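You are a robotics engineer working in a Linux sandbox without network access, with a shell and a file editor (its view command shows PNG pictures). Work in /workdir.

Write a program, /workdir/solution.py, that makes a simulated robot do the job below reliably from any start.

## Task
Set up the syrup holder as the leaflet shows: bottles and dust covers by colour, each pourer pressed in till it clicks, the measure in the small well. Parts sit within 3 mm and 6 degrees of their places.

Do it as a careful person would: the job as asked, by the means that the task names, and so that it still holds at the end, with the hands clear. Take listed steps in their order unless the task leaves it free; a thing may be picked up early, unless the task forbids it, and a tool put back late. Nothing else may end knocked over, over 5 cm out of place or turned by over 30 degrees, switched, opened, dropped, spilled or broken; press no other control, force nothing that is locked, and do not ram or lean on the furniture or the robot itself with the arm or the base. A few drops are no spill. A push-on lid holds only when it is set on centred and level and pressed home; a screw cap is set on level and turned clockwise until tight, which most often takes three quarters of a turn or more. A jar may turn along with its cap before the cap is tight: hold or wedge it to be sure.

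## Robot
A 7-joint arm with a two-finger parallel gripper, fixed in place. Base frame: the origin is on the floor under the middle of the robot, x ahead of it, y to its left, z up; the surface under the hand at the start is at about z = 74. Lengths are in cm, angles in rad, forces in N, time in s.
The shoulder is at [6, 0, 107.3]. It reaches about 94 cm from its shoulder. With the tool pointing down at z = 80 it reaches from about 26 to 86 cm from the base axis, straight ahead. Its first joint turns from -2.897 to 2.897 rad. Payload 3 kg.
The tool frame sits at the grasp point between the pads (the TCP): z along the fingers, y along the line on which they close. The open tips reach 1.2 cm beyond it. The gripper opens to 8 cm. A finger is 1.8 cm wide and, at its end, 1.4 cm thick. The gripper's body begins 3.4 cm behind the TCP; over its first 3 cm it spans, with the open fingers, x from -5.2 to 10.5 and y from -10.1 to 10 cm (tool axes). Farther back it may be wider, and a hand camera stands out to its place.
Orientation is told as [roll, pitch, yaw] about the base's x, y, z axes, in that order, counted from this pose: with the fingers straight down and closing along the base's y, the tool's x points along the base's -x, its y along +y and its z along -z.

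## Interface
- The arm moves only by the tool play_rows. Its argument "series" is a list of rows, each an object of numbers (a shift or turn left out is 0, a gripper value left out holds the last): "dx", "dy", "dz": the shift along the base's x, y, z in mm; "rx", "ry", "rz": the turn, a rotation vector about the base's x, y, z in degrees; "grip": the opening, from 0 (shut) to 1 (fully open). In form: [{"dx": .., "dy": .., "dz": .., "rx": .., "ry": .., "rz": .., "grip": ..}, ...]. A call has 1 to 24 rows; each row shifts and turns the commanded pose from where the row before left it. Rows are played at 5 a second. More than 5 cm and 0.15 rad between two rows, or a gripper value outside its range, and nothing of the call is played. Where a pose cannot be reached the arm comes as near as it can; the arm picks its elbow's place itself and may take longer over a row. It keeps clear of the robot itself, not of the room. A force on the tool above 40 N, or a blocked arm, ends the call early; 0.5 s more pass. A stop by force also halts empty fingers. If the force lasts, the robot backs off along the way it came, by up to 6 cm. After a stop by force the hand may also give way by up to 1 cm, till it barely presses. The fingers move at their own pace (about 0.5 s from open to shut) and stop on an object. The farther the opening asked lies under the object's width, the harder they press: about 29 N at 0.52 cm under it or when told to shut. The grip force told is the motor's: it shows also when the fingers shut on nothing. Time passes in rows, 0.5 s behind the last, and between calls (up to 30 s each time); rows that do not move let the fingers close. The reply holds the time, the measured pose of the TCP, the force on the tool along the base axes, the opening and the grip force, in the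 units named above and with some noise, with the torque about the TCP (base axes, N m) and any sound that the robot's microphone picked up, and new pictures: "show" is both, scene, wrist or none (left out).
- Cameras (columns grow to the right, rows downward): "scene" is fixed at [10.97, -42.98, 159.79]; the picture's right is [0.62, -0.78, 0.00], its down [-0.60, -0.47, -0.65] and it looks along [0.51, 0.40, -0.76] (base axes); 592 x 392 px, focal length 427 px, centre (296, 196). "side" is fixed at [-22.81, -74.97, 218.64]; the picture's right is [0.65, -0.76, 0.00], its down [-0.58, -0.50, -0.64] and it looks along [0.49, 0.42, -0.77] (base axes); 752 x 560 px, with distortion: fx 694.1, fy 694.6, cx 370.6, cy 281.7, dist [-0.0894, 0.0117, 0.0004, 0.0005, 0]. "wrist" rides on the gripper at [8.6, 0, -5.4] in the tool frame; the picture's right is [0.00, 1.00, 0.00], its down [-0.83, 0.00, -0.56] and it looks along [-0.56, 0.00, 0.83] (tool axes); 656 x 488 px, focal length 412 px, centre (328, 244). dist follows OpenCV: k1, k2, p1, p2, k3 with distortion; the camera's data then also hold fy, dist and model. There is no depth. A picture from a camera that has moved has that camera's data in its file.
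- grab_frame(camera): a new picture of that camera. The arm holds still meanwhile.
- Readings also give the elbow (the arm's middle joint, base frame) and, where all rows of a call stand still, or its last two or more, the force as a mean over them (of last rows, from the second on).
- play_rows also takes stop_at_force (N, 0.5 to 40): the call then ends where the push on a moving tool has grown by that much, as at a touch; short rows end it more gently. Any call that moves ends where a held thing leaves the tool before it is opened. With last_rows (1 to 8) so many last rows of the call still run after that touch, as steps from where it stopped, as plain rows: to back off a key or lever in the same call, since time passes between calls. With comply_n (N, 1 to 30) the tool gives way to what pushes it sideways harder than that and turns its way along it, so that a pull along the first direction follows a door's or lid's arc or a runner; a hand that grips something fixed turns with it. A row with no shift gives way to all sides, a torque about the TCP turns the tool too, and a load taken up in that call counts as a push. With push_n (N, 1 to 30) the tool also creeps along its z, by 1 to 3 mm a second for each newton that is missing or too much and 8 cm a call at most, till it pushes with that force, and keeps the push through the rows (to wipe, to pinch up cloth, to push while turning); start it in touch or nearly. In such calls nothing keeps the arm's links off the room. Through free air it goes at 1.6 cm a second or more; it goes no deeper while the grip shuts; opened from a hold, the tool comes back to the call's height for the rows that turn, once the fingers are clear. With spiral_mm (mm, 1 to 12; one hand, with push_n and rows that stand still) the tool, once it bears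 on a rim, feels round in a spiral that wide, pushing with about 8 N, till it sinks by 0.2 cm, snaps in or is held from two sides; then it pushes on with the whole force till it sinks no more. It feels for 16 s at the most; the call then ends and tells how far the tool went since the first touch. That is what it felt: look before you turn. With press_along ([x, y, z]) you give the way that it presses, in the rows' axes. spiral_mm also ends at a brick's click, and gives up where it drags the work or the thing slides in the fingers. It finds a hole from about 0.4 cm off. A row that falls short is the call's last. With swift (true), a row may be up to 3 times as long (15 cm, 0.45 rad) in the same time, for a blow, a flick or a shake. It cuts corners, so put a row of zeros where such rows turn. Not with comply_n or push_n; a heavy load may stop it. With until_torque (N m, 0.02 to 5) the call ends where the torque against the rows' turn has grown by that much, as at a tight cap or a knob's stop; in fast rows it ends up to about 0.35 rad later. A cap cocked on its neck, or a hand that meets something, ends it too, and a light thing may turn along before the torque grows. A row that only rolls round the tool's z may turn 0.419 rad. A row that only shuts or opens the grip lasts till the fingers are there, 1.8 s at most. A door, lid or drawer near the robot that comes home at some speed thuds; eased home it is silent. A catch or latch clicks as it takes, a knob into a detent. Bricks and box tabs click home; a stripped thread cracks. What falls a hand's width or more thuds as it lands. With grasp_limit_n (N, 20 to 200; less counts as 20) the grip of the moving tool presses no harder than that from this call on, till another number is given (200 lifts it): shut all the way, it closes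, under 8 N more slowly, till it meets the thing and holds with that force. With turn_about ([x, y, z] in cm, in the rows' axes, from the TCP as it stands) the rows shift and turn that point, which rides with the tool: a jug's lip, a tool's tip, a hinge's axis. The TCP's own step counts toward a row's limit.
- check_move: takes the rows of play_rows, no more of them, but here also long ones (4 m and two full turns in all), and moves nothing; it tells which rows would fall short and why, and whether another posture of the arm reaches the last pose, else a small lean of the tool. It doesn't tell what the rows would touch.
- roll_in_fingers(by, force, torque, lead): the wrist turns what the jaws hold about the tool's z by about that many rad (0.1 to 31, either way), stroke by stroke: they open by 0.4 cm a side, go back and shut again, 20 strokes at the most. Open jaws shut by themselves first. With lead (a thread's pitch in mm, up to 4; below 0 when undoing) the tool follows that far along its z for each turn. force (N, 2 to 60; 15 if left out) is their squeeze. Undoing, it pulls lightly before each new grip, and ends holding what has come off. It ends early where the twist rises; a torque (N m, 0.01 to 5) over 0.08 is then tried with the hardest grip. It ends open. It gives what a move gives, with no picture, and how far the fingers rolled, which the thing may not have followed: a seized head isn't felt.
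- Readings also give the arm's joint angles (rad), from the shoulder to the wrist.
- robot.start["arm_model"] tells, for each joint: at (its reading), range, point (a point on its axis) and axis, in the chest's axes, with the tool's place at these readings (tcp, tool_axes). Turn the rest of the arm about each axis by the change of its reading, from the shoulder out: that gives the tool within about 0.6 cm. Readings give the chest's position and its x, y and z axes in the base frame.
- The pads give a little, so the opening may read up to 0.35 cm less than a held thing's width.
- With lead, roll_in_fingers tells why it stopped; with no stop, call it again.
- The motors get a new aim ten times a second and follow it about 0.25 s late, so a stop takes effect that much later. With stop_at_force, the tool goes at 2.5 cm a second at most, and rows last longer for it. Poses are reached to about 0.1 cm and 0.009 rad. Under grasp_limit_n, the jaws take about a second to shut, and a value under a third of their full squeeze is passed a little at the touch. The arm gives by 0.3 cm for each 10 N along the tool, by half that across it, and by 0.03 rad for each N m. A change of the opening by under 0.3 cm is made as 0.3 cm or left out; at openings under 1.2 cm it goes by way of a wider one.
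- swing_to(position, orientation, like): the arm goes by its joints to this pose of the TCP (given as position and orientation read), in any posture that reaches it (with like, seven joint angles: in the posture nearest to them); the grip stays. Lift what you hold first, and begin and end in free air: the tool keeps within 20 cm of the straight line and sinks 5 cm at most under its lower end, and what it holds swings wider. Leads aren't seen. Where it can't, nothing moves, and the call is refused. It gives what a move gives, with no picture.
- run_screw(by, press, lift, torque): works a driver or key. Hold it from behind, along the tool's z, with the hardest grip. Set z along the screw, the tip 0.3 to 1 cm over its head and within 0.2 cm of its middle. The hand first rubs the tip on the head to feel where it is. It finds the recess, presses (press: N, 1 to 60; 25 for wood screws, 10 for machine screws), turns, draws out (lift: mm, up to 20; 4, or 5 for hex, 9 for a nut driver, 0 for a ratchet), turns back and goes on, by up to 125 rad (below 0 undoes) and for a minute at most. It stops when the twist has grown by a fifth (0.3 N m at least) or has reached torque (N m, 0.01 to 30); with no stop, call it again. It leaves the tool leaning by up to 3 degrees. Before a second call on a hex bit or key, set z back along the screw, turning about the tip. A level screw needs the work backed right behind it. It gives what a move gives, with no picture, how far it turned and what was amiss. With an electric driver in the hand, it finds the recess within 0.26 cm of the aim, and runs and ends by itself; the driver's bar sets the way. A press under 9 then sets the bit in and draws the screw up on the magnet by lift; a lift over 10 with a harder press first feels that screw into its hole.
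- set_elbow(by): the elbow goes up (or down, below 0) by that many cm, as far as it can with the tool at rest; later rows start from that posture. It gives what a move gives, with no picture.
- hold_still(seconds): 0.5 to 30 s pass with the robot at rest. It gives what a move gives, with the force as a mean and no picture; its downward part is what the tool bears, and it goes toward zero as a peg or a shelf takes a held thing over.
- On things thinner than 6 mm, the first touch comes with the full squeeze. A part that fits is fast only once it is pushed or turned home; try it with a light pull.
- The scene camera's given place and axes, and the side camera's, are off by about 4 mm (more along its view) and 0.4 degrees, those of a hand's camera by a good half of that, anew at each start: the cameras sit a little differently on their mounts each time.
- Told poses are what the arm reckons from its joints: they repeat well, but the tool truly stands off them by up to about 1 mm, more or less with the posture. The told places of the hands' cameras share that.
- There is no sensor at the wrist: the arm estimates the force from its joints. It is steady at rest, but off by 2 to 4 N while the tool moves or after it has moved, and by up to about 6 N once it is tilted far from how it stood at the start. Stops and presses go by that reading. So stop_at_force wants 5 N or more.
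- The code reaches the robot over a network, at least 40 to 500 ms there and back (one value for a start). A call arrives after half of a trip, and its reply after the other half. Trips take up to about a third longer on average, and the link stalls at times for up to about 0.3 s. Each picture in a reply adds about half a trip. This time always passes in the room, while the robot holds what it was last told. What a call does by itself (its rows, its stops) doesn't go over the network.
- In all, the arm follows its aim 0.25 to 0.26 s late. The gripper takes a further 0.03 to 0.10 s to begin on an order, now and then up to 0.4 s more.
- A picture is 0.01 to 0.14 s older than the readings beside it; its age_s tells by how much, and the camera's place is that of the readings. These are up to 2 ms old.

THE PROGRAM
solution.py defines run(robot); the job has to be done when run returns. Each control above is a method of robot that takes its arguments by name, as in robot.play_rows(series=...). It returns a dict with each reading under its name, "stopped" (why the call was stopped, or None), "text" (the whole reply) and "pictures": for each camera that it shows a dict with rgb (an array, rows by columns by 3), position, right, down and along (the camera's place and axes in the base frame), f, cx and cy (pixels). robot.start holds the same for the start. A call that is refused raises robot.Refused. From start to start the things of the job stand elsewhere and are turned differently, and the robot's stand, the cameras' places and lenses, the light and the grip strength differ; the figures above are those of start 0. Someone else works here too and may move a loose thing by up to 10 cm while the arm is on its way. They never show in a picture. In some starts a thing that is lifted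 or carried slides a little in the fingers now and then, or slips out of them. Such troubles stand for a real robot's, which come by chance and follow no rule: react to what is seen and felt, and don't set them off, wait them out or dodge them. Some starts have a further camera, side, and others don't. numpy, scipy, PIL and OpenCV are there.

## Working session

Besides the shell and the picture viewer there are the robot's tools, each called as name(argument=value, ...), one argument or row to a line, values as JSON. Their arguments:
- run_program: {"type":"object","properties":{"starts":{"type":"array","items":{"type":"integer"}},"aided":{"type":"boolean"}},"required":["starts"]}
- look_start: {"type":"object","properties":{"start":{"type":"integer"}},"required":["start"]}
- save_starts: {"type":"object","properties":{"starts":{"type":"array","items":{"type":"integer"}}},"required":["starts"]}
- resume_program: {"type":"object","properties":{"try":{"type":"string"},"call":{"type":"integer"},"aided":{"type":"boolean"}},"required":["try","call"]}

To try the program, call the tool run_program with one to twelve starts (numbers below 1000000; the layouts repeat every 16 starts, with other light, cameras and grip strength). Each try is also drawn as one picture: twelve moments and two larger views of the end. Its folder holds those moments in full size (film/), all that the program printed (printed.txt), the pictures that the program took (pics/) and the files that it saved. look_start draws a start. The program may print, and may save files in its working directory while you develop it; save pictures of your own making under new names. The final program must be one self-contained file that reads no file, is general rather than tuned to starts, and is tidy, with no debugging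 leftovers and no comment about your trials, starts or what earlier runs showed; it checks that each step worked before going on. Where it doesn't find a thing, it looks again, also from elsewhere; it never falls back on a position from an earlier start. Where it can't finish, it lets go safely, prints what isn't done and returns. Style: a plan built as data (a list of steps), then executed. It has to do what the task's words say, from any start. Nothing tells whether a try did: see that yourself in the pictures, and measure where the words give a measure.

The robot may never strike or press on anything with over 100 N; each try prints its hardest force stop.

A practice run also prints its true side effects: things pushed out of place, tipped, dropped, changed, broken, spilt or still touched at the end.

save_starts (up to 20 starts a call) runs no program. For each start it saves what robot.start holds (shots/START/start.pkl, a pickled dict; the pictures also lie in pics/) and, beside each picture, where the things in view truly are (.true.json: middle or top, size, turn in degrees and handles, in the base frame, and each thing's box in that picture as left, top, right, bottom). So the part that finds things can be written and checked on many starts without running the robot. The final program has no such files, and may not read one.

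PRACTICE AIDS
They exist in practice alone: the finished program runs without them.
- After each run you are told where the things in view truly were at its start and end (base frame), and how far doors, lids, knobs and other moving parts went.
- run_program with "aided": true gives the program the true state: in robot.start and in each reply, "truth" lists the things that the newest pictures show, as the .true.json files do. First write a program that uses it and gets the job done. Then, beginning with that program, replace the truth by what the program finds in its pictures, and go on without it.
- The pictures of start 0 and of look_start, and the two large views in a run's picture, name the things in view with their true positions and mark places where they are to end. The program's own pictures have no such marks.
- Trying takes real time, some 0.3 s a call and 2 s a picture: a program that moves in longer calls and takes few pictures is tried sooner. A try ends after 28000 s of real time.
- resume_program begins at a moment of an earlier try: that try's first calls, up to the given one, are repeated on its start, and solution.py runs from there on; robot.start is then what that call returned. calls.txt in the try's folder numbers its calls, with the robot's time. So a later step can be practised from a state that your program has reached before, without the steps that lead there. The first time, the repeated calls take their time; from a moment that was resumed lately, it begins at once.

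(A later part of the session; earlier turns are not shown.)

```bash
cd /workdir/dev; cat p4_plan.py
```

```text
# ---------------------------------------------------------------- planning

def balls(xs, ys, zs, radius):
    return [(x, y, z, radius) for x, y, z in product(xs, ys, zs)]


# Balls (x, y, z, radius) in the tool's axes that enclose the hand with a little to spare.
FINGER = np.array(balls((-0.7, 0, 0.7), (0.2, 0.7, 1.18), (1.0, 0.5, 0, -0.5), 0.29)
                  + balls((-0.55, 0.55), (0.5, 1.35), (-1.3,), 0.55)
                  + balls((-0.55, 0.55), (0.6, 1.4, 2.1), (-2.3, -3.0), 0.6))
HAND = np.array(balls((-1.35, -0.45, 0.45, 1.35), np.linspace(-9.7, 9.7, 21), (-3.98,), 0.75)
                + balls((0,), np.linspace(-8.2, 8.2, 9), (-6.4, -9.2), 2.8)
                + balls((-4.6, -3.4), (-1, 0, 1), (-5.3, -6.5, -7.7), 0.95)
                + balls((9.3,), (-0.6, 0.6), (-6.9,), 2.7) + balls((4, 6.5), (0,), (-8.6,), 2.0)
                + balls((0,), (0,), (-14, -18), 5.6) + balls((0,), (-6.2,), (-13.5,), 3.8))
AMPLE = 5.0
STAND_OFF = 7.0
HOVER = 2.0
GOOD = 1.15


@dataclass(frozen=True, eq=False)
class Grip:
    """A way to hold a part: the tool in its axes, the width held, how little it is liked, whether it can seat it."""
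    pose: Pose
    width: float
    cost: float
    inserts: bool = True


def grips(height, slants, back, width, cost, twist=0, **more):
    """Grips at a height on the axis, the tool leant by each slant against it and drawn back."""
    frames = [tool_axes(0, slant) @ turn(UP, twist) for slant in slants]
    return [Grip(Pose(height * UP - back * axes[:, 2], axes), width, cost + 0.03 * rank, **more)
            for rank, axes in enumerate(frames)]


GRIPS = {
    BOTTLE: grips(14.5, (0, 15, -15), 0, 2.54, 0) + grips(14.7, (30, -30, 45), 0, 2.54, 0.1)
    + grips(7.0, (60, 75, 90, -90), 1.0, 5.2, 0.3, inserts=False),
    COVER: grips(5.2, (0, 15, -15), 0, 3.2, 0) + grips(5.2, (30, -30, 45, 60), 0.2, 3.2, 0.2)
    + grips(4.0, (90, -90, 75), 0.3, 3.3, 0.3, inserts=False),
    MEASURE: grips(5.3, (30, 40, 20, 50, -30, 0), 0, 3.6, 0)
    + grips(3.5, (90, -90, 75, 60), 0.3, 3.6, 0.3, inserts=False),
    POURER: grips(4.45, (0,), 0, 0.8, 0)
    + grips(2.9, (50, 55, 60, 45), 0.35, 2.76, 0) + grips(3.5, (45, 55), 0.35, 2.76, 0.2)
    + grips(COLLAR, (90, -90, 75, -75, 105, -105), 0.1, 2.76, 0.1, inserts=False)
    + grips(COLLAR, (90, -90), 2.15, 1.0, 0.3, twist=90, inserts=False)
    + grips(0.9, (90, -90, 105, -105), 0.1, 1.64, 0.3, inserts=False)
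    + grips(4.4, (90, -90, 75, -75), 0.2, 0.75, 0.4, inserts=False),
}


@dataclass(frozen=True, eq=False)
class Seat:
    """Where a part goes: its pose in the axes of a host, and how deep it enters.

    sway: how far off the middle it goes down the first half; clicks: whether it has to be pressed in.
    """
    host: Thing
    offset: Pose
    depth: float = 0.0
    sway: np.ndarray = field(default_factory=lambda: np.zeros(3))
    clicks: bool = False

    @property
    def pose(self):
        return self.host.pose @ self.offset

    @property
    def entered(self):
        """How far over its place a part may be that has passed all rims."""
        return 0.85 if self.clicks else 1.2

    def takes(self, part, within):
        """Whether the part is in the seat, or no farther over it than that."""
        off = part.pose.p - self.pose.p
        return np.hypot(*off[:2]) < 0.8 and abs(off[2]) < within and angle(part.pose.axis, self.pose.axis) < 12


@dataclass(frozen=True, eq=False)
class Grasp:
    grip: Grip
    tool: Pose
    opening: float
    merit: float


@dataclass(frozen=True, eq=False)
class Transfer:
    part: Thing
    grasp: Grasp
    seat: Seat
    merit: float


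def backed(pose, by):
    return pose.shifted(-by * pose.axis)


def letting_go(width):
    """The opening that frees a part held at this width, wide enough to pass a bent spout."""
    return float(np.clip(width + 0.9, 2.3, 8))


def rolled(pose, degrees):
    return pose @ Pose(np.zeros(3), turn(UP, degrees))


class Planner:
    """Chooses grasps, places and ways that the arm reaches and that touch nothing."""

    def __init__(self, chain, table, failed=()):
        self.chain = chain
        self.table = table
        self.failed = Counter(failed)

    def cost(self, grip):
        """How little the grip is liked; it grows once the grip has failed twice."""
        return grip.cost + 0.35 * max(self.failed[grip] - 1, 0)

    def room(self, poses, opening, things, load=None, target=None):
        """For each tool pose: the room (cm) round the arm and its load, and how awkward the posture is.

        Room to the table and to the target of a grasp counts manifold, as both are known best.
        """
        joints, leeway = self.chain.solve(poses)
        _, _, points, axes = self.chain.forward(joints)
        finger = FINGER + (0, opening / 2, 0, 0)
        hand = [HAND, finger, finger * (1, -1, 1, 1)]
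        if load:
            hand.append(np.pad(load.pose.at(load.shape.skin()), ((0, 0), (0, 1))))
        hand = np.vstack(hand)
        wrist, forearm = points[:, 4], unit(points[:, 3] - points[:, 4])
        links = [(wrist + 4 * axes[:, 5], 7), (wrist - 4 * axes[:, 5], 7), (points[:, 6] - 12 * axes[:, 6], 6),
                 (wrist + 12 * forearm, 9), (wrist + 24 * forearm, 9)]
        centres = np.concatenate([np.array([pose.at(hand[:, :3]) for pose in poses]),
                                  np.stack([centre for centre, _ in links], 1)], 1)
        radii = np.broadcast_to(np.r_[hand[:, 3], [radius for _, radius in links]], centres.shape[:2])
        room = np.minimum((1 if load else 4) * (centres[..., 2] - self.table - radii), AMPLE)
        for thing in things:
            beyond = np.linalg.norm(centres - thing.middle, axis=-1) - thing.shape.span / 2 - radii
            near = beyond < np.maximum(room.min(1, keepdims=True), 0)
            away = (thing.distance(centres[near]) - radii[near]) * (2 if thing is target else 1)
            room[near] = np.minimum(room[near], away)
        awkward = 0.6 * ramp(leeway, 0.35, 0) + 0.15 * np.abs(joints[:, 4]) + 0.02 * np.abs(joints[:, 6] + 0.4)
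        return np.where(leeway > 0.05, room.min(1), -AMPLE), awkward

    def merits(self, ways, opening, things, target=None):
        """How good each of several short ways is, up to 2; below 0 where it touches or is out of reach."""
        poses = [pose for way in ways for pose in way]
        room, awkward = (v.reshape(len(ways), -1) for v in self.room(poses, opening, things, target=target))
        room = room.min(1)
        return np.where(room > 0, 1 + np.sqrt(np.clip(room, 0, 1)) - np.minimum(awkward.max(1), 0.9), room)

    def grasp(self, part, grip, things):
        """The best grasp of the part with this grip; things include the part."""
        from_above = bearing(part.pose.R.T @ UP) - bearing(-grip.pose.axis)
        rolls = [(roll, 0) for roll in range(0, 360, 10)]
        if part.tilt > 25:
            rolls = [(from_above + off, abs(off)) for off in range(-30, 31, 10)]
        tools = [(rolled(part.pose, roll) @ grip.pose, off) for roll, off in rolls]
        tools = [(tool, off) for tool, off in tools if tool.axis[2] < -0.45]
        options = [Grasp(grip, part.pose, 0, -AMPLE)]
        for opening in np.minimum(grip.width + np.array([2.0, 1.1, 0.6]), 8):
            if tools and max(option.merit for option in options) < 1.7:
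                ways = [[backed(tool, by) for by in (0, 1.5, 3.5, STAND_OFF)] for tool, _ in tools]
                options += [Grasp(grip, tool, opening, merit * (1 - off / 150))
                            for (tool, off), merit in zip(tools, self.merits(ways, opening, things, part))]
        return max(options, key=lambda option: option.merit)

    def placing(self, hold, width, seat, things, near):
        """The best turn about its own axis for a part going to the seat, and its merit.

        hold is the tool in the part's axes; of equal turns, the one closest to the tool pose near wins.
        """
        turns = np.arange(0, 360, 10) if seat.pose.axis[2] > 0.9 else np.zeros(1)
        tools = [rolled(seat.pose, degrees) @ hold for degrees in turns]
        ways = [[tool.shifted((seat.depth + HOVER) * UP), tool, backed(tool, 2), backed(tool, STAND_OFF)]
                for tool in tools]
        merits = self.merits(ways, letting_go(width), things)
        spin = np.array([abs(self.chain.yaw(tool) - self.chain.yaw(near)) for tool in tools])
        best = np.argmax(merits + (merits > 0) * (1 - 0.0005 * spin))
        return turns[best], merits[best]

    def ease(self, part, things):
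        """The merit of the best grasp of the part, wherever it may have to go."""
        grasps = (self.grasp(part, grip, things) for grip in GRIPS[part.shape])
        return max(grasp.merit - grasp.grip.cost * (grasp.merit > 0.5) for grasp in grasps)

    def transfer(self, part, seats, others):
        """The best grasp that also brings the part to one of the seats; its merit covers both ends."""
        best = Transfer(part, None, None, -AMPLE)
        for grip in GRIPS[part.shape]:
            within = [seat for seat in seats if grip.inserts or not seat.depth]
            cost = self.cost(grip)
            if within and best.merit < 1.7 - cost:
                grasp = self.grasp(part, grip, [*others, part])
                hold = part.pose.inverse() @ grasp.tool
                for seat in within:
                    if grasp.merit > max(best.merit + cost + 0.01, 0):
                        merit = min(grasp.merit, self.placing(hold, grip.width, seat, others, grasp.tool)[1])
                        merit = max(merit - cost, 0.01) if merit > 0 else merit
                        best = max(best, Transfer(part, grasp, seat, merit), key=lambda option: option.merit)
        return best

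    def lanes(self, part, others):
        """Level shifts that would take a lying part farther out into the open, the most useful first."""
        skin, lengths, options = part.pose.at(part.shape.skin()), np.arange(31.0), []
        for degrees in range(0, 360, 15):
            lane = np.outer(lengths, heading(bearing(part.pose.axis) + degrees))
            low = np.min([other.distance(skin + lane[:, None]).min(1) for other in others], 0)
            high = np.min([other.distance(part.middle + lane + 9 * UP) for other in others], 0)
            openness = np.minimum(low, 3) + np.minimum(high, 11)
            gains = openness - openness[0] - (0.15 + 0.15 * abs(np.sin(np.radians(2 * degrees)))) * lengths
            gains[np.minimum.accumulate(low) < min(low[0], 0) - 0.3] = 0
            options.append((gains.max(), lane[min(gains.argmax(), 10)]))
        return [shift for gain, shift in sorted(options, key=lambda option: -option[0]) if gain > 0.3]

    def push(self, part, others):
        """The tool's poses at the start and end of a push that frees a lying part, or None."""
        for shift, share in product(self.lanes(part, others), (1, 0.4)):
            line = part.middle - np.outer(np.arange(0, 12, 0.2), unit(shift))
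            spots = [line[np.argmax(part.distance(line) > away)] for away in (1.4, 2.0)]
            heights = self.table + np.arange(1.7, part.middle[2] - self.table + 1.5, 0.8)
            starts = [Pose(np.r_[spot[:2], height], tool_axes(yaw, lean)) for spot, height, yaw, lean
                      in product(spots, heights, range(0, 360, 15), (0, -20, -35, 20))]
            merits = self.merits([[backed(start, by) for by in (0, 2, 4, STAND_OFF)] for start in starts],
                                 0, [*others, part], part)
            starts, merits = [start for start, merit in zip(starts, merits) if merit > 0], merits[merits > 0]
            if starts:
                travel = share * shift + 0.6 * unit(shift)
                ways = [[backed(start.shifted(k * travel), by) for k, by in ((0.35, 0), (0.7, 0), (1, 0), (1, STAND_OFF))]
                        for start in starts]
                merits = np.minimum(merits, self.merits(ways, 0, others))
                if merits.max() > 0:
                    return starts[merits.argmax()], ways[merits.argmax()][2]
        return None

    def route(self, start, end, opening, things, wanted, load=None):
        """Corners of a short way that keeps the wanted room: up, across (nearer the base if need be), down."""
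        def climbs(pose, top, heights):
            """Poses on the way from pose to top that are these heights up, each with its room."""
            poses = [pose.towards(top, h / heights[-1]) for h in range(heights[-1] + 1)]
            room, _ = self.room(poses, opening, things, load)
            free = np.minimum.accumulate(room) > min(room[0], 0) - 0.2
            return [(poses[h], room[h]) for h in heights if free[h]]

        rises = climbs(start, start.shifted(28 * UP), (0, 2, 5, 9, 14, 20, 28))
        if len(rises) < 5:
            rises += climbs(start, Pose(start.p + 20 * UP, tool_axes(self.chain.yaw(start))), (9, 14, 20))
        options = []
        for (first, room), (last, more_room), pulls in product(
                rises, climbs(end, end.shifted(20 * UP), (0, 2, 5, 9, 14, 20)),
                ((0, 0), (0, 9), (0, 18), (14, 0), (20, 14))):
            detour = [top.shifted(pull * unit((self.chain.points[0] - top.p) * (1, 1, 0)))
                      for top, pull in zip((first, last), pulls) if pull]
            options.append((min(room, more_room), [start, first, *detour, last, end]))
        options.sort(key=lambda option: sum(np.linalg.norm(b.p - a.p) for a, b in zip(option[1], option[1][1:])))
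        best = 0.2, None
        for room, way in options:
            if room > min(best[0] + 0.5, wanted):
                poses = [pose for a, b in zip(way[1:-2], way[2:-1]) for pose in self.chain.leg(a, b, 2.0, 12)]
                room = min(room, self.room(poses, opening, things, load)[0].min())
                if room > best[0]:
                    best = room, way
                if room >= wanted:
                    break
        if best[1] is None:
            raise Setback("no free way was found")
        return [b for a, b in zip(best[1], best[1][1:]) if b is end or np.linalg.norm(b.p - a.p) > 0.01]
```

```bash
cd /workdir/dev; cat p5_scene.py p6_hand.py
```

```text
# ------------------------------------------------------------------- scene

KIT = ([(BOTTLE, colour) for colour in COLOURS] + [(COVER, colour) for colour in COLOURS]
       + [(MEASURE, "copper")] + [(POURER, "")] * 4)
TABLE_GUESS = 74.0
CLEAR, SURE, LIKELY, FAINT = 0.54, 0.44, 0.35, 0.15

# Rounds of looks for the holder: (distance from the base, bearings).
SWEEPS = ((55, (48, 16, -16, -48)), (48, (-80, -32, 0, 32, 80)))
# Rounds of looks for the parts: (x, y in the holder's axes, yaw, lean, distance).
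SURVEYS = (
    ((28, 0, -20, 0, 46), (28, -2, -70, 0, 44), (0, -4, -80, 0, 40), (0, 0, 0, 0, 27), (0, -4, 90, 0, 40),
     (-28, 0, 20, 0, 46), (-28, -2, 70, 0, 44), (-20, -14, 170, -25, 40), (0, -4, 170, -25, 32),
     (20, -14, 150, -25, 40)),
    ((35, -15, -75, -15, 38), (30, 12, -30, -10, 36), (12, 6, -60, -20, 34), (12, -22, -40, -30, 36),
     (-12, -22, 40, -30, 36), (-12, 6, 60, -20, 34), (-30, 12, 30, -10, 36), (-35, -15, 75, -15, 38)))
# The neighbours' places on either side, the wall behind and the holder's screwed-down tabs, in its axes.
BOUNDS = ((Bar("neighbour", (40, 120, 32)), (-75, 0, 0)), (Bar("neighbour", (40, 120, 32)), (75, 0, 0)),
          (Bar("wall", (200, 10, 80)), (0, 42, 0)), (Bar("tabs", (37.2, 2.0, 0.5)), (0, 0, 0)))


class Scene:
    """What stands where, kept up by looking with the hand's camera."""

    def __init__(self, arm):
        self.arm = arm
        self.wood, self.mount = TABLE_RGB, Pose(np.zeros(3))
        self.eye = arm.pose.inverse() @ self.view_of(arm.robot.start["pictures"]["wrist"]).told
        self.table = TABLE_GUESS
        self.holder = self.block = self.bare = None
        self.fixtures, self.parts, self.wells = [], [], {}
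        self.failed_grips = []
        self.given_up = 0

    @property
    def things(self):
        return self.fixtures + [self.block] * bool(self.block) + self.parts

    @property
    def planner(self):
        return Planner(self.arm.chain, self.table, self.failed_grips)

    @property
    def aloft(self):
        """A planner that keeps the hand over anything that may have been put on the table unseen."""
        return Planner(self.arm.chain, self.table + BOTTLE.height + 1)

    def others(self, *these):
        return [thing for thing in self.things if thing not in these]

    def missing(self):
        wanted = list(KIT)
        for part in self.parts:
            wanted.remove((part.shape, part.colour))
        return wanted

    def forget(self, thing):
        self.parts = [part for part in self.parts if part is not thing]
        if thing is self.block:
            self.block = None

    def view_of(self, picture):
        return View(picture, self.arm.pose, self.arm.opening, self.mount, self.wood)

    def view(self):
        return self.view_of(self.arm.picture())

    def lookout(self, distance, yaw):
        return Pose(distance * heading(yaw) + (self.table + 44) * UP, tool_axes(yaw, -12))

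    def fly(self, pose):
        """Takes the empty hand to the pose, over all that may stand on the table."""
        arm = self.arm
        if arm.is_twisted:
            high = self.lookout(56, np.clip(bearing(arm.pose.p), -45, 45))
            arm.travel(self.aloft.route(arm.pose, high, arm.opening, self.things, 3))
            arm.swing(high)
        arm.travel(self.aloft.route(arm.pose, pose, arm.opening, self.things, 3))
        if arm.opening < 7:
            arm.open_to(8)

    def look(self, point, yaw, lean, distance):
        """A view of the point from that side (as a list, empty if the arm can't get there)."""
        frames = [(tool_axes(yaw + aside, lean), distance + more) for aside in (0, 20, -20) for more in range(0, 19, 3)]
        poses = [Pose(point - axes @ self.eye.at(far * UP), axes) for axes, far in frames]
        free = self.aloft.room(poses, 8, self.things)[0] > 3
        if not free.any():
            return []
        self.fly(poses[free.argmax()])
        return [self.view()]

    def look_round(self, point, sides=(-35, 35), distance=34):
        """Views of the point from several sides, beginning where the hand is."""
        outward = bearing(point - self.arm.chain.points[0])
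        yaws = sorted((outward + side for side in sides), key=lambda yaw: abs(yaw - self.arm.chain.yaw(self.arm.pose)))
        return [view for yaw in yaws for view in self.look(point, yaw, -10, distance)]

    def survey(self, looks):
        behind = bearing(self.holder.pose.R[:, 1])
        return [view for x, y, yaw, lean, distance in looks
                for view in self.look(self.holder.pose.at((x, y, 3)), behind + yaw, lean, distance)]

    def ground(self, spacing=0.5):
        """Points all over the working area of the table."""
        grid = level_grid(np.zeros(3), 52, spacing).reshape(-1, 3)
        return self.holder.pose.at(grid[(grid[:, 1] > -38) & (grid[:, 1] < 30)])

    def explore(self):
        """Finds the holder, gauges the camera on it, and finds all the rest."""
        arm = self.arm
        arm.travel([arm.pose.shifted((self.table + 42 - arm.pose.p[2]) * UP)])
        for distance, bearings in SWEEPS:
            shots = []
            for yaw in sorted(bearings, key=lambda yaw: -yaw * arm.pose.p[1]):
                arm.swing(self.lookout(distance, yaw))
                shots.append((arm.picture(), arm.pose, arm.opening))
            self.wood = table_colour([shot[0] for shot in shots])
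            views = [View(*shot, self.mount, self.wood) for shot in shots]
            self.holder = find_holder(views, self.table)
            if self.holder.match > LIKELY:
                break
        else:
            raise Setback("the holder was not found")
        bounds = [Thing(bar, self.holder.pose @ Pose(np.array(at, float))) for bar, at in BOUNDS]
        self.fixtures = [self.holder, find_leaflet(views, self.holder), *bounds]
        views += self.survey(SURVEYS[0])
        self.mount, self.holder = calibrate(self.holder, views)
        self.table = self.holder.pose.p[2]
        self.fixtures = [self.holder, find_leaflet(views, self.holder), *bounds]
        self.wells = well_colours(self.holder, views)
        self.bare = bare_spots(self.ground(3.0), views)
        self.find_missing(views, self.ground())
        self.search(rounds=SURVEYS[1:])

    def find_missing(self, views, ground):
        """Looks for what is missing over the ground in these views, and closer where in doubt."""
        if not self.block:
            block = find_block(views, ground.mean(0), self.things)
            self.block = block if block.match > SURE else None
        for sure, levels in ((True, [ground]), (False, [ground, self.perches(ground)])):
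            for shape, colour in dict.fromkeys(self.missing()):
                for rank, guess in enumerate(self.guesses(shape, colour, views, levels)):
                    if (shape, colour) in self.missing() and self.has_room(guess):
                        if not sure and guess.match > FAINT and rank < 4:
                            guess = appraise(guess, self.look_round(guess.middle, (-50, 0, 50), 26), self.things, True)
                        if guess.match > (SURE if sure else LIKELY) and self.has_room(guess):
                            self.parts.append(guess)

    def perches(self, ground):
        """Those of the points of the table that lie by the holder or the block, raised to their tops."""
        return np.vstack([ground[bar.distance(ground) < 4] + bar.shape.height * UP
                          for bar in (self.holder, self.block) if bar])

    def guesses(self, shape, colour, views, levels):
        """Where such a part may be, in a seat or else on these levels; the best match first."""
        found = []
        for seat in self.niches(shape):
            seen = self.verdict(Thing(shape, seat.pose, colour), views)
            if seen and seat.takes(seen, 1):
                found.append(seen if shape is POURER else with_marks(seen, views))
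        for lying, level in product((False, True), levels):
            if shape is POURER and lying:
                found += find_parts(shape, colour, views, level, lying, self.things, 14)
            elif shape is not POURER and all(guess.match < CLEAR for guess in found):
                found += find_parts(shape, colour, views, level, lying, self.things)
        return sorted(found, key=lambda thing: -thing.match)

    def rest(self, pose):
        return Seat(self.holder, self.holder.pose.inverse() @ pose)

    def well(self, x):
        return Seat(self.holder, Pose(np.array([x, 0, WELL_FLOOR])), HOLDER.height - WELL_FLOOR)

    def block_holes(self):
        return [Seat(self.block, Pose(np.array([x, 0, 0.5])), 2.1) for x, _ in BLOCK.holes if self.block]

    def niches(self, shape):
        """The seats in which a part of this shape may have come to stand."""
        bottles = [part for part in self.parts if part.shape is BOTTLE and self.is_seated(part)]
        if shape is POURER:
            return self.block_holes() + [Seat(bottle, Pose((POURER_SEAT + 0.5) * UP), 1.6) for bottle in bottles]
        wells = [self.well(x) for x, radius in HOLDER.holes if radius > shape.radius(0)]
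        return wells + [Seat(bottle, Pose(COVER_SEAT * UP), 6.5) for bottle in bottles if shape is COVER]

    def has_room(self, part):
        """Whether no known part lies where this one would."""
        spine = part.pose.at(np.outer((0.2, 0.4, 0.6), part.shape.height * UP))
        rivals = [other for other in self.parts if other.shape is part.shape or not self.is_seated(other)]
        return all(other.distance(spine).min() > 0.2 for other in rivals)

    def verdict(self, thing, views):
        """The thing as the views show it (its match is 0 if it has moved), or None if they can't tell."""
        showing = [view for view in views if in_sight(thing, view, self.things)]
        if not showing:
            return None
        showing = nearest_views(showing, thing.middle, 3) or showing
        seen = refine(thing, showing, self.others(thing), 0.4)
        if seen.match < CLEAR:
            seen = max(seen, refine(thing, showing, self.others(thing), 1.2), key=lambda option: option.match)
        return seen if gap(seen.middle, thing.middle) < 1.2 else replace(seen, match=0)

    def recheck(self, thing, views=()):
        """The thing as these views show it or, in doubt, closer ones; None if it has gone."""
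        seen = self.verdict(thing, views)
        if not seen or seen.match < SURE:
            seen = self.verdict(thing, self.look_round(thing.middle, (-60, 0, 60), 28))
        return seen if seen and seen.match >= SURE else None

    def confirm(self, things, views):
        """Checks those of the things that the views show; forgets and returns those gone."""
        gone = []
        for thing in things:
            seen = self.verdict(thing, views)
            if seen and seen.match < SURE:
                if not (seen := self.recheck(thing)):
                    gone.append(thing)
                    self.forget(thing)
                elif not self.is_seated(thing):
                    thing.pose = seen.pose
        return gone

    def is_seated(self, thing):
        return thing.tilt < 12 and any(gap(thing.pose.p, self.well(x).pose.p) < 1 for x, _ in HOLDER.holes)

    def loose(self):
        return [thing for thing in self.others(*self.fixtures) if not self.is_seated(thing)]

    def lack(self):
        return len(self.missing()) + (not self.block)

    def search(self, near=(), rounds=SURVEYS):
        """Looks for what has gone missing since the last search: round the points first, then all over."""
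        for point in near:
            if self.lack() > self.given_up:
                point = np.r_[point[:2], self.table + 3]
                views = self.look_round(point, (-75, -25, 25, 75), 38)
                self.confirm(self.loose(), views)
                ground = self.ground()
                self.find_missing(views, ground[np.linalg.norm(ground - point, axis=1) < 20])
        for looks in rounds:
            if self.lack() > self.given_up:
                views = self.survey(looks)
                self.confirm(self.loose(), views)
                self.find_missing(views, self.ground())
        self.given_up = self.lack()
# ---------------------------------------------------------------- handling

class Hand:
    """Carries out one transfer, checking each stage by sight and touch."""

    def __init__(self, scene, transfer):
        self.scene, self.arm, self.planner = scene, scene.arm, scene.planner
        self.part, self.grasp, self.seat = transfer.part, transfer.grasp, transfer.seat
        self.others = scene.others(self.part)
        self.hold = None

    def carry_out(self):
        """Returns whether the part is home; whatever happens, the hand ends empty."""
        scene, part = self.scene, self.part
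        origin = next((niche for niche in scene.niches(part.shape) if niche.takes(part, 1)), scene.rest(part.pose))
        try:
            self.pick()
            return self.put(self.seat, origin.depth + 1.5)
        except Setback:
            scene.failed_grips.append(self.grasp.grip)
            if self.hold and self.arm.opening > 0.3:
                self.put_back(origin)
            raise

    def approach(self):
        arm, grasp = self.arm, self.grasp
        arm.open_to(grasp.opening)
        arm.travel(self.planner.route(arm.pose, backed(grasp.tool, STAND_OFF), grasp.opening, self.scene.things, 4))

    def pick(self):
        arm, part, grasp = self.arm, self.part, self.grasp
        self.approach()
        seen = refine(part, [self.scene.view()], self.others, 0.5)
        if seen.match < SURE or gap(seen.middle, part.middle) > 0.6:
            seen = self.scene.recheck(part)
            if not seen or gap(seen.middle, part.middle) > 0.6:
                raise Setback(f"the {part.name} is not where it was")
            self.approach()
        tool = grasp.tool.turned(align(part.pose.axis, seen.pose.axis), part.middle).shifted(seen.middle - part.middle)
        part.pose = seen.pose
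        arm.follow([backed(tool, STAND_OFF - 2), backed(tool, 1)], 0.5, stop_at_force=9) or arm.follow(
            [tool], 0.25, stop_at_force=9)
        if np.linalg.norm(arm.pose.p - tool.p) < 0.35:
            arm.open_to(0)
            if abs(arm.opening + 0.08 - grasp.grip.width) < 0.3:
                self.hold = part.pose.inverse() @ tool
                return
        arm.open_to(grasp.opening)
        arm.follow([backed(arm.pose, STAND_OFF)], 1.0)
        raise Setback(f"the fingers did not close on the {part.name}")

    def move(self, corners, stride, **options):
        """Moves with the part; returns whether a touch ended the move."""
        stopped = self.arm.follow(corners, stride, **options)
        self.keep_track()
        if stopped and not options:
            raise Setback(stopped)
        return bool(stopped)

    def keep_track(self):
        self.part.pose = self.arm.pose @ self.hold.inverse()
        if self.arm.opening < 0.3 or "left the tool" in (self.arm.reading["stopped"] or ""):
            self.hold = None
            raise Setback(f"the {self.part.name} slipped out")

    def inspect(self):
        """Sees how the part sits in the fingers, which hide a pourer held crosswise; returns the view."""
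        view = self.scene.view()
        seen = fit_held(self.part, view, self.others)
        if seen.match > FAINT and (self.grasp.grip.inserts or self.part.shape is not POURER):
            self.part.pose = seen.pose
            self.hold = seen.pose.inverse() @ view.tool
        return view

    def put(self, seat, rise):
        """Lifts the part by that much, takes it to the seat and lets go; returns whether it is home."""
        self.arm.sounds = ""
        for attempt in range(4):
            if attempt or not seat.takes(self.part, 1):
                self.move([self.arm.pose.shifted(rise * UP)], 0.75)
                self.inspect()
                seat, goal = self.line_up(seat)
                self.lower(seat, goal)
            if seat.takes(self.part, seat.entered) and self.press(seat):
                return self.release(seat)
            rise = max(seat.pose.p[2] + seat.depth + HOVER - self.part.pose.p[2], 1)
        raise Setback(f"the {self.part.name} would not go in")

    def line_up(self, seat):
        """Brings the part just over the seat; returns the seat as seen from there and the part's goal."""
        arm, part, degrees = self.arm, self.part, None
        for looks in range(5):
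            if degrees is None or angle(part.pose.axis, seat.pose.axis) > 8:
                lenient = Planner(arm.chain, self.scene.table - 0.4)
                degrees, merit = lenient.placing(self.hold, arm.opening, seat, self.others, arm.pose)
                if merit <= 0:
                    raise Setback(f"the {part.name} can't be set in as it is held")
            goal = rolled(seat.pose, degrees)
            over = goal.shifted((seat.depth + HOVER) * UP)
            off = max(np.linalg.norm(over.at(point) - part.pose.at(point)) for point in (0 * UP, self.hold.p, 5 * X))
            if off > 3:
                load = part.placed(self.hold.inverse())
                self.move(self.planner.route(arm.pose, over @ self.hold, arm.opening, self.others, 2.5, load), 2.5)
            else:
                self.move([over @ self.hold], 0.7)
            if looks and off < 0.5:
                break
            view = self.inspect()
            if seat.depth:
                host = fit(seat.host, [view], (0.05, 0.05, 0.02, 0, 0, 0.1), [*self.others, part], 0.25)
                if host.match > LIKELY and gap(host.middle, seat.host.middle) < 0.4:
                    seat = replace(seat, host=host)
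        return seat, goal

    def lower(self, seat, goal):
        """Lowers the part almost home, feeling round on a rim that it meets."""
        tool = goal @ self.hold
        way = [tool.shifted(0.7 * UP)]
        if seat.sway.any():
            way[:0] = [tool.shifted(seat.sway + (seat.depth + 1) * UP), tool.shifted(seat.sway + 3.4 * UP),
                       tool.shifted(2.6 * UP)]
        if self.move(way, 0.3, stop_at_force=6) and seat.depth and not seat.takes(self.part, seat.entered):
            self.arm.play([{}] * 4, push_n=8, spiral_mm=4, press_along=[0, 0, -1])
            self.keep_track()

    def press(self, seat):
        """Pushes the part down until it bears, and on until it clicks if it should; returns whether it bears."""
        touched = True
        for force in (15, 20, 26, 32) if seat.clicks else (7,):
            if touched and "snap" not in self.arm.sounds:
                way_down = max(self.part.pose.p[2] - seat.pose.p[2], -0.5) + 1.2 + 0.03 * force
                touched = self.move([self.arm.pose.shifted(-way_down * UP)], 0.12, stop_at_force=force)
        return touched

    def let_go(self):
        self.arm.open_to(letting_go(self.arm.opening))
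        self.hold = None
        self.arm.follow([backed(self.arm.pose, STAND_OFF)], 1.0)

    def release(self, seat):
        """Lets go and looks whether the part stays; returns whether it is home."""
        scene, part = self.scene, self.part
        home = not seat.clicks or "snap" in self.arm.sounds
        self.let_go()
        part.pose = Pose(seat.pose.p, align(part.pose.axis, seat.pose.axis) @ part.pose.R)
        views = [scene.view()] + (scene.look_round(part.middle, (-45, 45), 28) if part.shape is POURER else [])
        if not home:
            seen = fit(replace(part, shape=STRAIGHT_PART, pose=part.pose.shifted(0.3 * UP)), views,
                       (0.1, 0.1, 1, 0, 0, 0), self.others)
            part.pose, home = seen.pose, seen.match > CLEAR and seat.takes(seen, 0.15)
        seen = scene.recheck(part, views)
        if not seen:
            raise Setback(f"the {part.name} did not stay as it was put")
        play = 0.1 if seat.depth else np.inf
        part.pose = Pose(part.pose.p + np.clip(seen.pose.p - part.pose.p, -play, play), seen.pose.R)
        return home

    def put_back(self, origin):
        """Sets the part down where it came from or, failing that, on what is under it."""
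        try:
            self.put(origin, 1)
        except Setback:
            if self.hold:
                self.arm.follow([self.arm.pose.shifted(-30 * UP)], 0.4, stop_at_force=7)
                self.let_go()


def push_free(scene, part):
    """Pushes a lying part that no grasp reaches out into the open, with the shut fingertips."""
    arm, planner = scene.arm, scene.planner
    push = planner.push(part, scene.others(part)) if part.tilt > 25 else None
    if not push:
        raise Setback(f"the {part.name} can't be reached")
    start, end = push
    arm.open_to(0)
    arm.travel(planner.route(arm.pose, backed(start, STAND_OFF), 0, scene.things, 4))
    if not arm.follow([start], 0.5, stop_at_force=8):
        arm.follow([end], 0.4, stop_at_force=9)
    arm.follow([backed(arm.pose, STAND_OFF)], 1.0)
    raise Setback(f"the {part.name} had to be pushed free")
```

```bash
cd /workdir/dev; cat p7_job.py x_log.py x_stress.py
```

```text
# --------------------------------------------------------------------- job

@dataclass(frozen=True)
class Step:
    """One part to be seated; the colour is that of the well, or the measure's own."""
    shape: Round
    colour: str

    def __str__(self):
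        return f"pourer in the {self.colour} bottle" if self.shape is POURER else f"{self.colour} {self.shape.name}"


# The leaflet's order; steps of one kind may come in any order among themselves.
PLAN = [*(Step(BOTTLE, colour) for colour in COLOURS),
        *(Step(POURER, colour) for colour in COLOURS),
        *(Step(COVER, colour) for colour in COLOURS),
        Step(MEASURE, "copper")]
MOST_MOVES, MOST_SETBACKS = 70, 8


class Job:
    """Works through the plan, choosing each move from what the scene holds."""

    def __init__(self, robot):
        self.scene = Scene(Arm(robot))
        self.clicked = set()
        self.setbacks = Counter()
        self.early_moves = 7

    def seat(self, step):
        """Where the step's part goes, supposing that all under it is in place."""
        scene = self.scene
        if step.shape is MEASURE:
            return scene.well(HOLDER.holes[-1][0])
        well = scene.well(scene.wells[step.colour])
        if step.shape is BOTTLE:
            return well
        bottle = self.occupant(Step(BOTTLE, step.colour)) or Thing(BOTTLE, well.pose, step.colour)
        if step.shape is POURER:
            return Seat(bottle, Pose(POURER_SEAT * UP), 2.1, clicks=True)
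        pourer = self.occupant(Step(POURER, step.colour))
        return Seat(bottle, Pose(COVER_SEAT * UP), 6.5, sway=0.35 * (pourer.pose.R[:, 0] if pourer else X))

    def candidates(self, step):
        return [part for part in self.scene.parts if part.shape is step.shape and part.colour in (step.colour, "")]

    def occupant(self, step):
        return next((part for part in self.candidates(step) if self.seat(step).takes(part, 1)), None)

    def is_done(self, step):
        return bool(self.occupant(step)) and (step.shape is not POURER or step in self.clicked)

    def free_parts(self, step):
        """The parts that could serve for the step."""
        if self.occupant(step):
            return [self.occupant(step)]
        taken = [self.occupant(other) for other in PLAN if other.shape is step.shape]
        return [part for part in self.candidates(step) if part not in taken]

    def next_steps(self):
        """The open steps of the earliest kind that can be tried."""
        steps = [step for step in PLAN if not self.is_done(step) and self.setbacks[step] < MOST_SETBACKS
                 and self.free_parts(step)
                 and all(self.is_done(under) for under in PLAN[:PLAN.index(step)] if under.colour == step.colour)]
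        return [step for step in steps if step.shape is steps[0].shape]

    def once_bottles_are_in(self):
        """The things as they will stand when the pourers' turn comes."""
        return [thing.placed(self.seat(Step(BOTTLE, thing.colour)).pose) if thing.shape is BOTTLE else thing
                for thing in self.scene.things]

    def rests(self, part):
        """Free places to set the part down, the roomy and near ones first."""
        scene, others = self.scene, self.scene.others(part)
        if part.shape is POURER and part.tilt < 10:
            holes = [hole for hole in scene.block_holes() if not any(hole.takes(p, 1) for p in scene.parts)]
            yield from ([hole] for hole in sorted(holes, key=lambda hole: -gap(hole.pose.p, part.middle)))
            return
        spots, front = scene.bare, scene.holder.pose.at((0, -18, 0))
        score = np.min([np.minimum(other.distance(spots + UP), 12) for other in others], 0)
        score -= 0.1 * np.linalg.norm(spots - part.middle, axis=1) + 0.1 * np.linalg.norm(spots - front, axis=1)
        score -= 0.5 * np.maximum(42 - np.linalg.norm(spots[:, :2], axis=1), 0)
        for _ in range(8):
            spot = spots[score.argmax()]
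            score[np.linalg.norm(spots - spot, axis=1) < 8] = -np.inf
            if part.shape is not POURER:
                yield [scene.rest(Pose(spot))]
            if part.tilt > 25:
                lying = part.shape.lying(part.pose, spot)
                yield [scene.rest(lying.turned(turn(UP, degrees), spot)) for degrees in range(0, 360, 45)]

    def set_aside(self, part, seat=None, later=()):
        """A transfer to a free place; with a seat, its merit covers going on to that among the later things."""
        planner, others = self.scene.planner, self.scene.others(part)
        later = [thing for thing in later if thing is not part]
        best = Transfer(part, None, None, -AMPLE)
        for rests in self.rests(part):
            onward = AMPLE
            if seat:
                merits = [planner.transfer(part.placed(rest.pose), [seat], later).merit - 0.25 for rest in rests]
                onward = max(merits)
                rests = [rests[i] for i in np.argsort(merits)[::-1] if merits[i] > max(onward - 0.2, best.merit, 0)]
            option = planner.transfer(part, rests, others)
            best = max(best, replace(option, merit=min(option.merit, onward)), key=lambda transfer: transfer.merit)
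            if best.merit > 0.9:
                break
        return best

    def unblock(self, part):
        """A transfer that takes away a part which keeps the fingers from this one."""
        scene, planner = self.scene, self.scene.planner
        near = sorted((other for other in scene.parts if other is not part and not scene.is_seated(other)),
                      key=lambda other: gap(other.middle, part.middle))
        wanted = max(planner.ease(part, scene.things), 0) + 0.2
        for count in range(1, min(len(near), 6) + 1):
            if planner.ease(part, scene.others(*near[:count])) > wanted:
                return self.set_aside(near[count - 1])
        return Transfer(part, None, None, -AMPLE)

    def make_ready(self, part, seat, later):
        """A transfer that makes the part easier to take to the seat: of itself, or of what is in its way."""
        ease = self.scene.planner.ease(part, self.scene.things)
        option = self.set_aside(part, seat, later) if ease > 0 else Transfer(part, None, None, -AMPLE)
        return option if option.merit > 0.8 else max(option, self.unblock(part), key=lambda t: t.merit)

    def early_move(self):
        """A transfer that frees a pourer which the seated bottles would wall in, if there is one."""
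        scene, later = self.scene, self.once_bottles_are_in()
        fixed = [thing for thing in later if thing not in scene.parts]
        for part in scene.parts:
            if part.shape is POURER and part.tilt > 25 and gap(part.middle, scene.holder.middle) < 30:
                ease = scene.planner.ease(part, [*fixed, part])
                if ease < GOOD and ease < scene.planner.ease(part, [*scene.others(*scene.parts), part]) - 0.1:
                    option = self.make_ready(part, self.seat(Step(POURER, COLOURS[1])), later)
                    if option.merit > 0:
                        return option
        return None

    def choose(self, steps):
        """The next transfer, and the step that it serves."""
        scene, options = self.scene, []
        if steps[0].shape is BOTTLE and self.early_moves:
            option = self.early_move()
            self.early_moves = self.early_moves - 1 if option else 0
            if option:
                return option, "freeing a pourer"
        steps = sorted(steps, key=lambda step: self.setbacks[step] // 3)
        for step in steps[:1] if steps[0].shape is POURER else steps:
            for part in self.free_parts(step):
                options.append((scene.planner.transfer(part, [self.seat(step)], scene.others(part)), step))
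                if options[-1][0].merit > GOOD:
                    return options[-1]
        for option, step in sorted(options, key=lambda pair: -scene.planner.ease(pair[0].part, scene.things)):
            if not self.occupant(step):
                options.append((self.make_ready(option.part, self.seat(step), scene.things), step))
                if options[-1][0].merit > max(option.merit, 0.8):
                    return options[-1]
        return max(options, key=lambda pair: pair[0].merit)

    def advance(self, steps):
        """Makes one move, unless a look beforehand shows that something has been moved."""
        scene = self.scene
        transfer, step = self.choose(steps)
        part, planned, seat = transfer.part, transfer.part.pose, transfer.seat
        try:
            views = scene.look_round(part.middle)
            if gone := scene.confirm(dict.fromkeys([part, *scene.loose()]), views):
                return scene.search([thing.middle for thing in gone])
            seen = scene.verdict(part, views)
            if seen and seen.match > SURE:
                part.pose = seen.pose
            if transfer.merit <= 0:
                push_free(scene, part)
            if seat.pose.axis[2] < 0.9:
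                seat = scene.rest(seat.pose @ planned.inverse() @ part.pose)
            fresh = scene.planner.transfer(part, [seat], scene.others(part))
            if fresh.merit < 0.7 * transfer.merit:
                fresh, step = self.choose(steps)
            if fresh.part is not part or fresh.merit <= 0:
                return
            if not Hand(scene, fresh).carry_out():
                self.setbacks[step] += 1
            elif fresh.seat.clicks:
                self.clicked.add(step)
        except Setback as setback:
            print(f"{step}: {setback}; looking again")
            self.setbacks[step] += 1
            scene.forget(part)
            scene.search([part.middle])

    def holds_good(self):
        """Looks at the holder once more; returns whether all is as thought."""
        scene = self.scene
        views = scene.look_round(scene.holder.pose.at(12 * UP), (-40, 0, 40), 45)
        missing = len(scene.missing())
        gone = scene.confirm([part for part in scene.parts if part.shape is not POURER], views)
        scene.given_up = 0
        scene.search([part.middle for part in gone])
        return not gone and len(scene.missing()) == missing

    def work(self):
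        self.scene.explore()
        for _ in range(MOST_MOVES):
            if steps := self.next_steps():
                self.advance(steps)
            elif self.holds_good():
                return


def run(robot):
    job = Job(robot)
    try:
        job.work()
    except Setback as setback:
        print(f"Stopped: {setback}")
    undone = [str(step) for step in PLAN if not job.scene.wells or not job.is_done(step)]
    print("Not done: " + ", ".join(undone) if undone else "The syrup holder is set up.")


# ======== development logging
import pickle, time, traceback
np.set_printoptions(precision=2,suppress=True,linewidth=200)
_S={'n':0,'truth':[],'robot':None,'t0':time.time(),'views':[]}
def LOG(*a):
    with open('log.txt','a') as f: print(f"[{_S['n']}]",*a,file=f)
class _Spy:
    def __init__(s,r): s._r=r; s.start=r.start; s.Refused=r.Refused
    def __getattr__(s,k):
        f=getattr(s._r,k)
        def g(**kw):
            r=f(**kw); _S['n']+=1
            if 'truth' in r and k=='grab_frame': _S['truth']=r['truth']
            if k=='set_elbow': LOG('elbow',kw,np.array(r['joint angles']))
            if r.get('stopped') or r.get('heard'): LOG('   ~',k,{a:b for a,b in kw.items() if a!='series'},r.get('position'),r.get('wrist_force'),'w',r.get('gripper_width'),'heard',r.get('heard'),str(r.get('stopped'))[:48])
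            return r
        return g
def _tr(t):
    key={'bottle':t.colour+' syrup','dust cover':t.colour+' dust','measure':'thimble','pourer':'steel pourer'}.get(t.shape.name,'?')
    c=t.pose.at(3.8*UP) if t.shape.name=='pourer' else t.middle
    L=[x for x in _S['truth'] if key in x['name']]
    if not L: return ''
    x=min(L,key=lambda x:np.linalg.norm(np.array(x['centre'])-c))
    return f"err {c-x['centre']} tilt {x['tilt']}"+(f" yaw {x.get('yaw',x.get('turn'))}" if t.shape.name=='pourer' else '')
def _d(t): return f"{t.name} {t.pose.p} tilt {t.tilt:.1f} m {t.match:.2f} {_tr(t)}"
def _wrap(owner,name,after=None,before=None):
    f=getattr(owner,name) if not isinstance(owner,dict) else owner[name]
    def g(*a,**k):
        if before: before(*a,**k)
        r=f(*a,**k)
        if after: after(r,*a,**k)
        return r
    if isinstance(owner,dict): owner[name]=g
    else: setattr(owner,name,g)
def _pack(t): return (t.shape.name,t.colour,t.pose.p,t.pose.R)
def _view(v,sc):
    _S['views'].append(dict(n=_S['n'],tool=(v.tool.p,v.tool.R),opening=sc.arm.opening,mount=(sc.mount.p,sc.mount.R),wood=sc.wood,things=[_pack(t) for t in sc.things],truth=_S['truth'],joints=sc.arm.reading['joint angles']))
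_wrap(Scene,'view',_view)
_wrap(Scene,'explore',lambda r,s:[LOG('holder',s.holder.pose.p,round(s.holder.match,2),s.mount.p,np.degrees(rotvec(s.mount.R)),'missing',s.missing() and [(a.name,b) for a,b in s.missing()],'t',round(time.time()-_S['t0'])),LOG(' '.join(f'{t.name}:{t.match:.2f}' for t in s.things))])
_wrap(Scene,'search',lambda r,s,*a,**k:LOG('searched; missing',[(a.name,b) for a,b in s.missing()],bool(s.block),[ _d(t) for t in s.parts[-1:]]))
_wrap(Scene,'confirm',lambda r,s,*a:r and LOG('GONE',[_d(t) for t in r]))
_wrap(Scene,'look_round',None,lambda s,p,sides=None,*a:sides and LOG('look_round',p,sides))
_wrap(Job,'choose',lambda r,j,st:LOG('== choose',r[1],'|',_d(r[0].part),'merit',round(r[0].merit,2),'seat',r[0].seat and (r[0].seat.pose.p,r[0].seat.depth),'t',round(time.time()-_S['t0']),'clock',j.scene.arm.reading['clock']))
_wrap(Hand,'pick',lambda r,h:LOG('picked',_d(h.part),'w',h.arm.opening,'q',np.array(h.arm.reading['joint angles'])),lambda h:LOG('grip',GRIPS[h.part.shape].index(h.grasp.grip),'merit',round(h.grasp.merit,2),'open',h.grasp.opening))
_wrap(globals(),'fit_held',lambda r,p,v,o:LOG('  held',_d(r),'shift',v.tool.R.T@(r.pose.p-p.pose.p),'turn',round(angle(r.pose.axis,p.pose.axis),1)))
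_wrap(Hand,'line_up',lambda r,h,s:LOG('  lined up; host shift',r[0].pose.p-s.pose.p,round(r[0].host.match,2)))
_wrap(Hand,'press',lambda r,h,s:LOG('  pressed',r,'off',h.part.pose.p-s.pose.p))
_wrap(Scene,'recheck',lambda r,s,t,*a:LOG('  recheck',_d(r) if r else ('NONE',t.name)))
_wrap(Arm,'swing',lambda r,a,p:_S['n']>12 and LOG('swing',r,np.array(a.reading['joint angles'])))
_wrap(Hand,'release',lambda r,h,s,*a:h.part.shape is POURER and LOG('released',r,_d(h.part),'bend',round(bearing(h.part.pose.R[:,0]))),lambda h,s,*a:LOG('  seated off',h.part.pose.p-s.pose.p,round(h.part.tilt,1)))
_print=print
def print(*a,**k):
    if not k: LOG('PRINT',*a)
    _print(*a,**k)
_run=run
def run(robot):
    try: _run(_Spy(robot))
    except Exception: LOG(traceback.format_exc()); _print(traceback.format_exc()[-600:])
    LOG('end t',round(time.time()-_S['t0']))
    pickle.dump(_S['views'],open('views.pkl','wb'))


# ======== development stress: lets go of parts in mid-carry
_dropped=[]
_move=Hand.move
def _stress_move(self,corners,stride,**options):
    if 'rng' not in _S: _S['rng']=np.random.default_rng(int(1e4*abs(self.scene.mount.p.sum())))
    rng=_S['rng']; key=self.part.name
    chance={'bottle':0.3,'pourer':0.3,'dust cover':0.45,'measure':0.7}[self.part.shape.name]
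    if stride==2.5 and _dropped.count(key)<(2 if key=='pourer' else 1) and rng.random()<chance:
        arm=self.arm; poses=[arm.pose]
        for c in corners: poses+=arm.chain.leg(poses[-1],c,stride)
        steps=[np.r_[10*(b.p-a.p),np.degrees(rotvec(b.R@a.R.T))] for a,b in zip(poses,poses[1:])]
        rows=[dict(zip(("dx","dy","dz","rx","ry","rz"),s.tolist())) for s in steps]
        if len(rows)>12:
            _dropped.append(key); k=int(rng.integers(6,min(20,len(rows)-5))); rows=rows[:k+2]; rows[k]['grip']=min(1,(arm.opening+1.2)/8)
            arm.play(rows); LOG('STRESS drop',key,'row',k,'of',len(steps),(arm.pose@self.hold.inverse()).p); arm.open_to(0); self.keep_track()
            LOG('STRESS still held'); raise Setback('stress')
    return _move(self,corners,stride,**options)
Hand.move=_stress_move
_wrap(Planner,'push',lambda r,s,p,o:LOG('PUSH',_d(p),r and (r[0].p,r[1].p,r[0].axis)))
```

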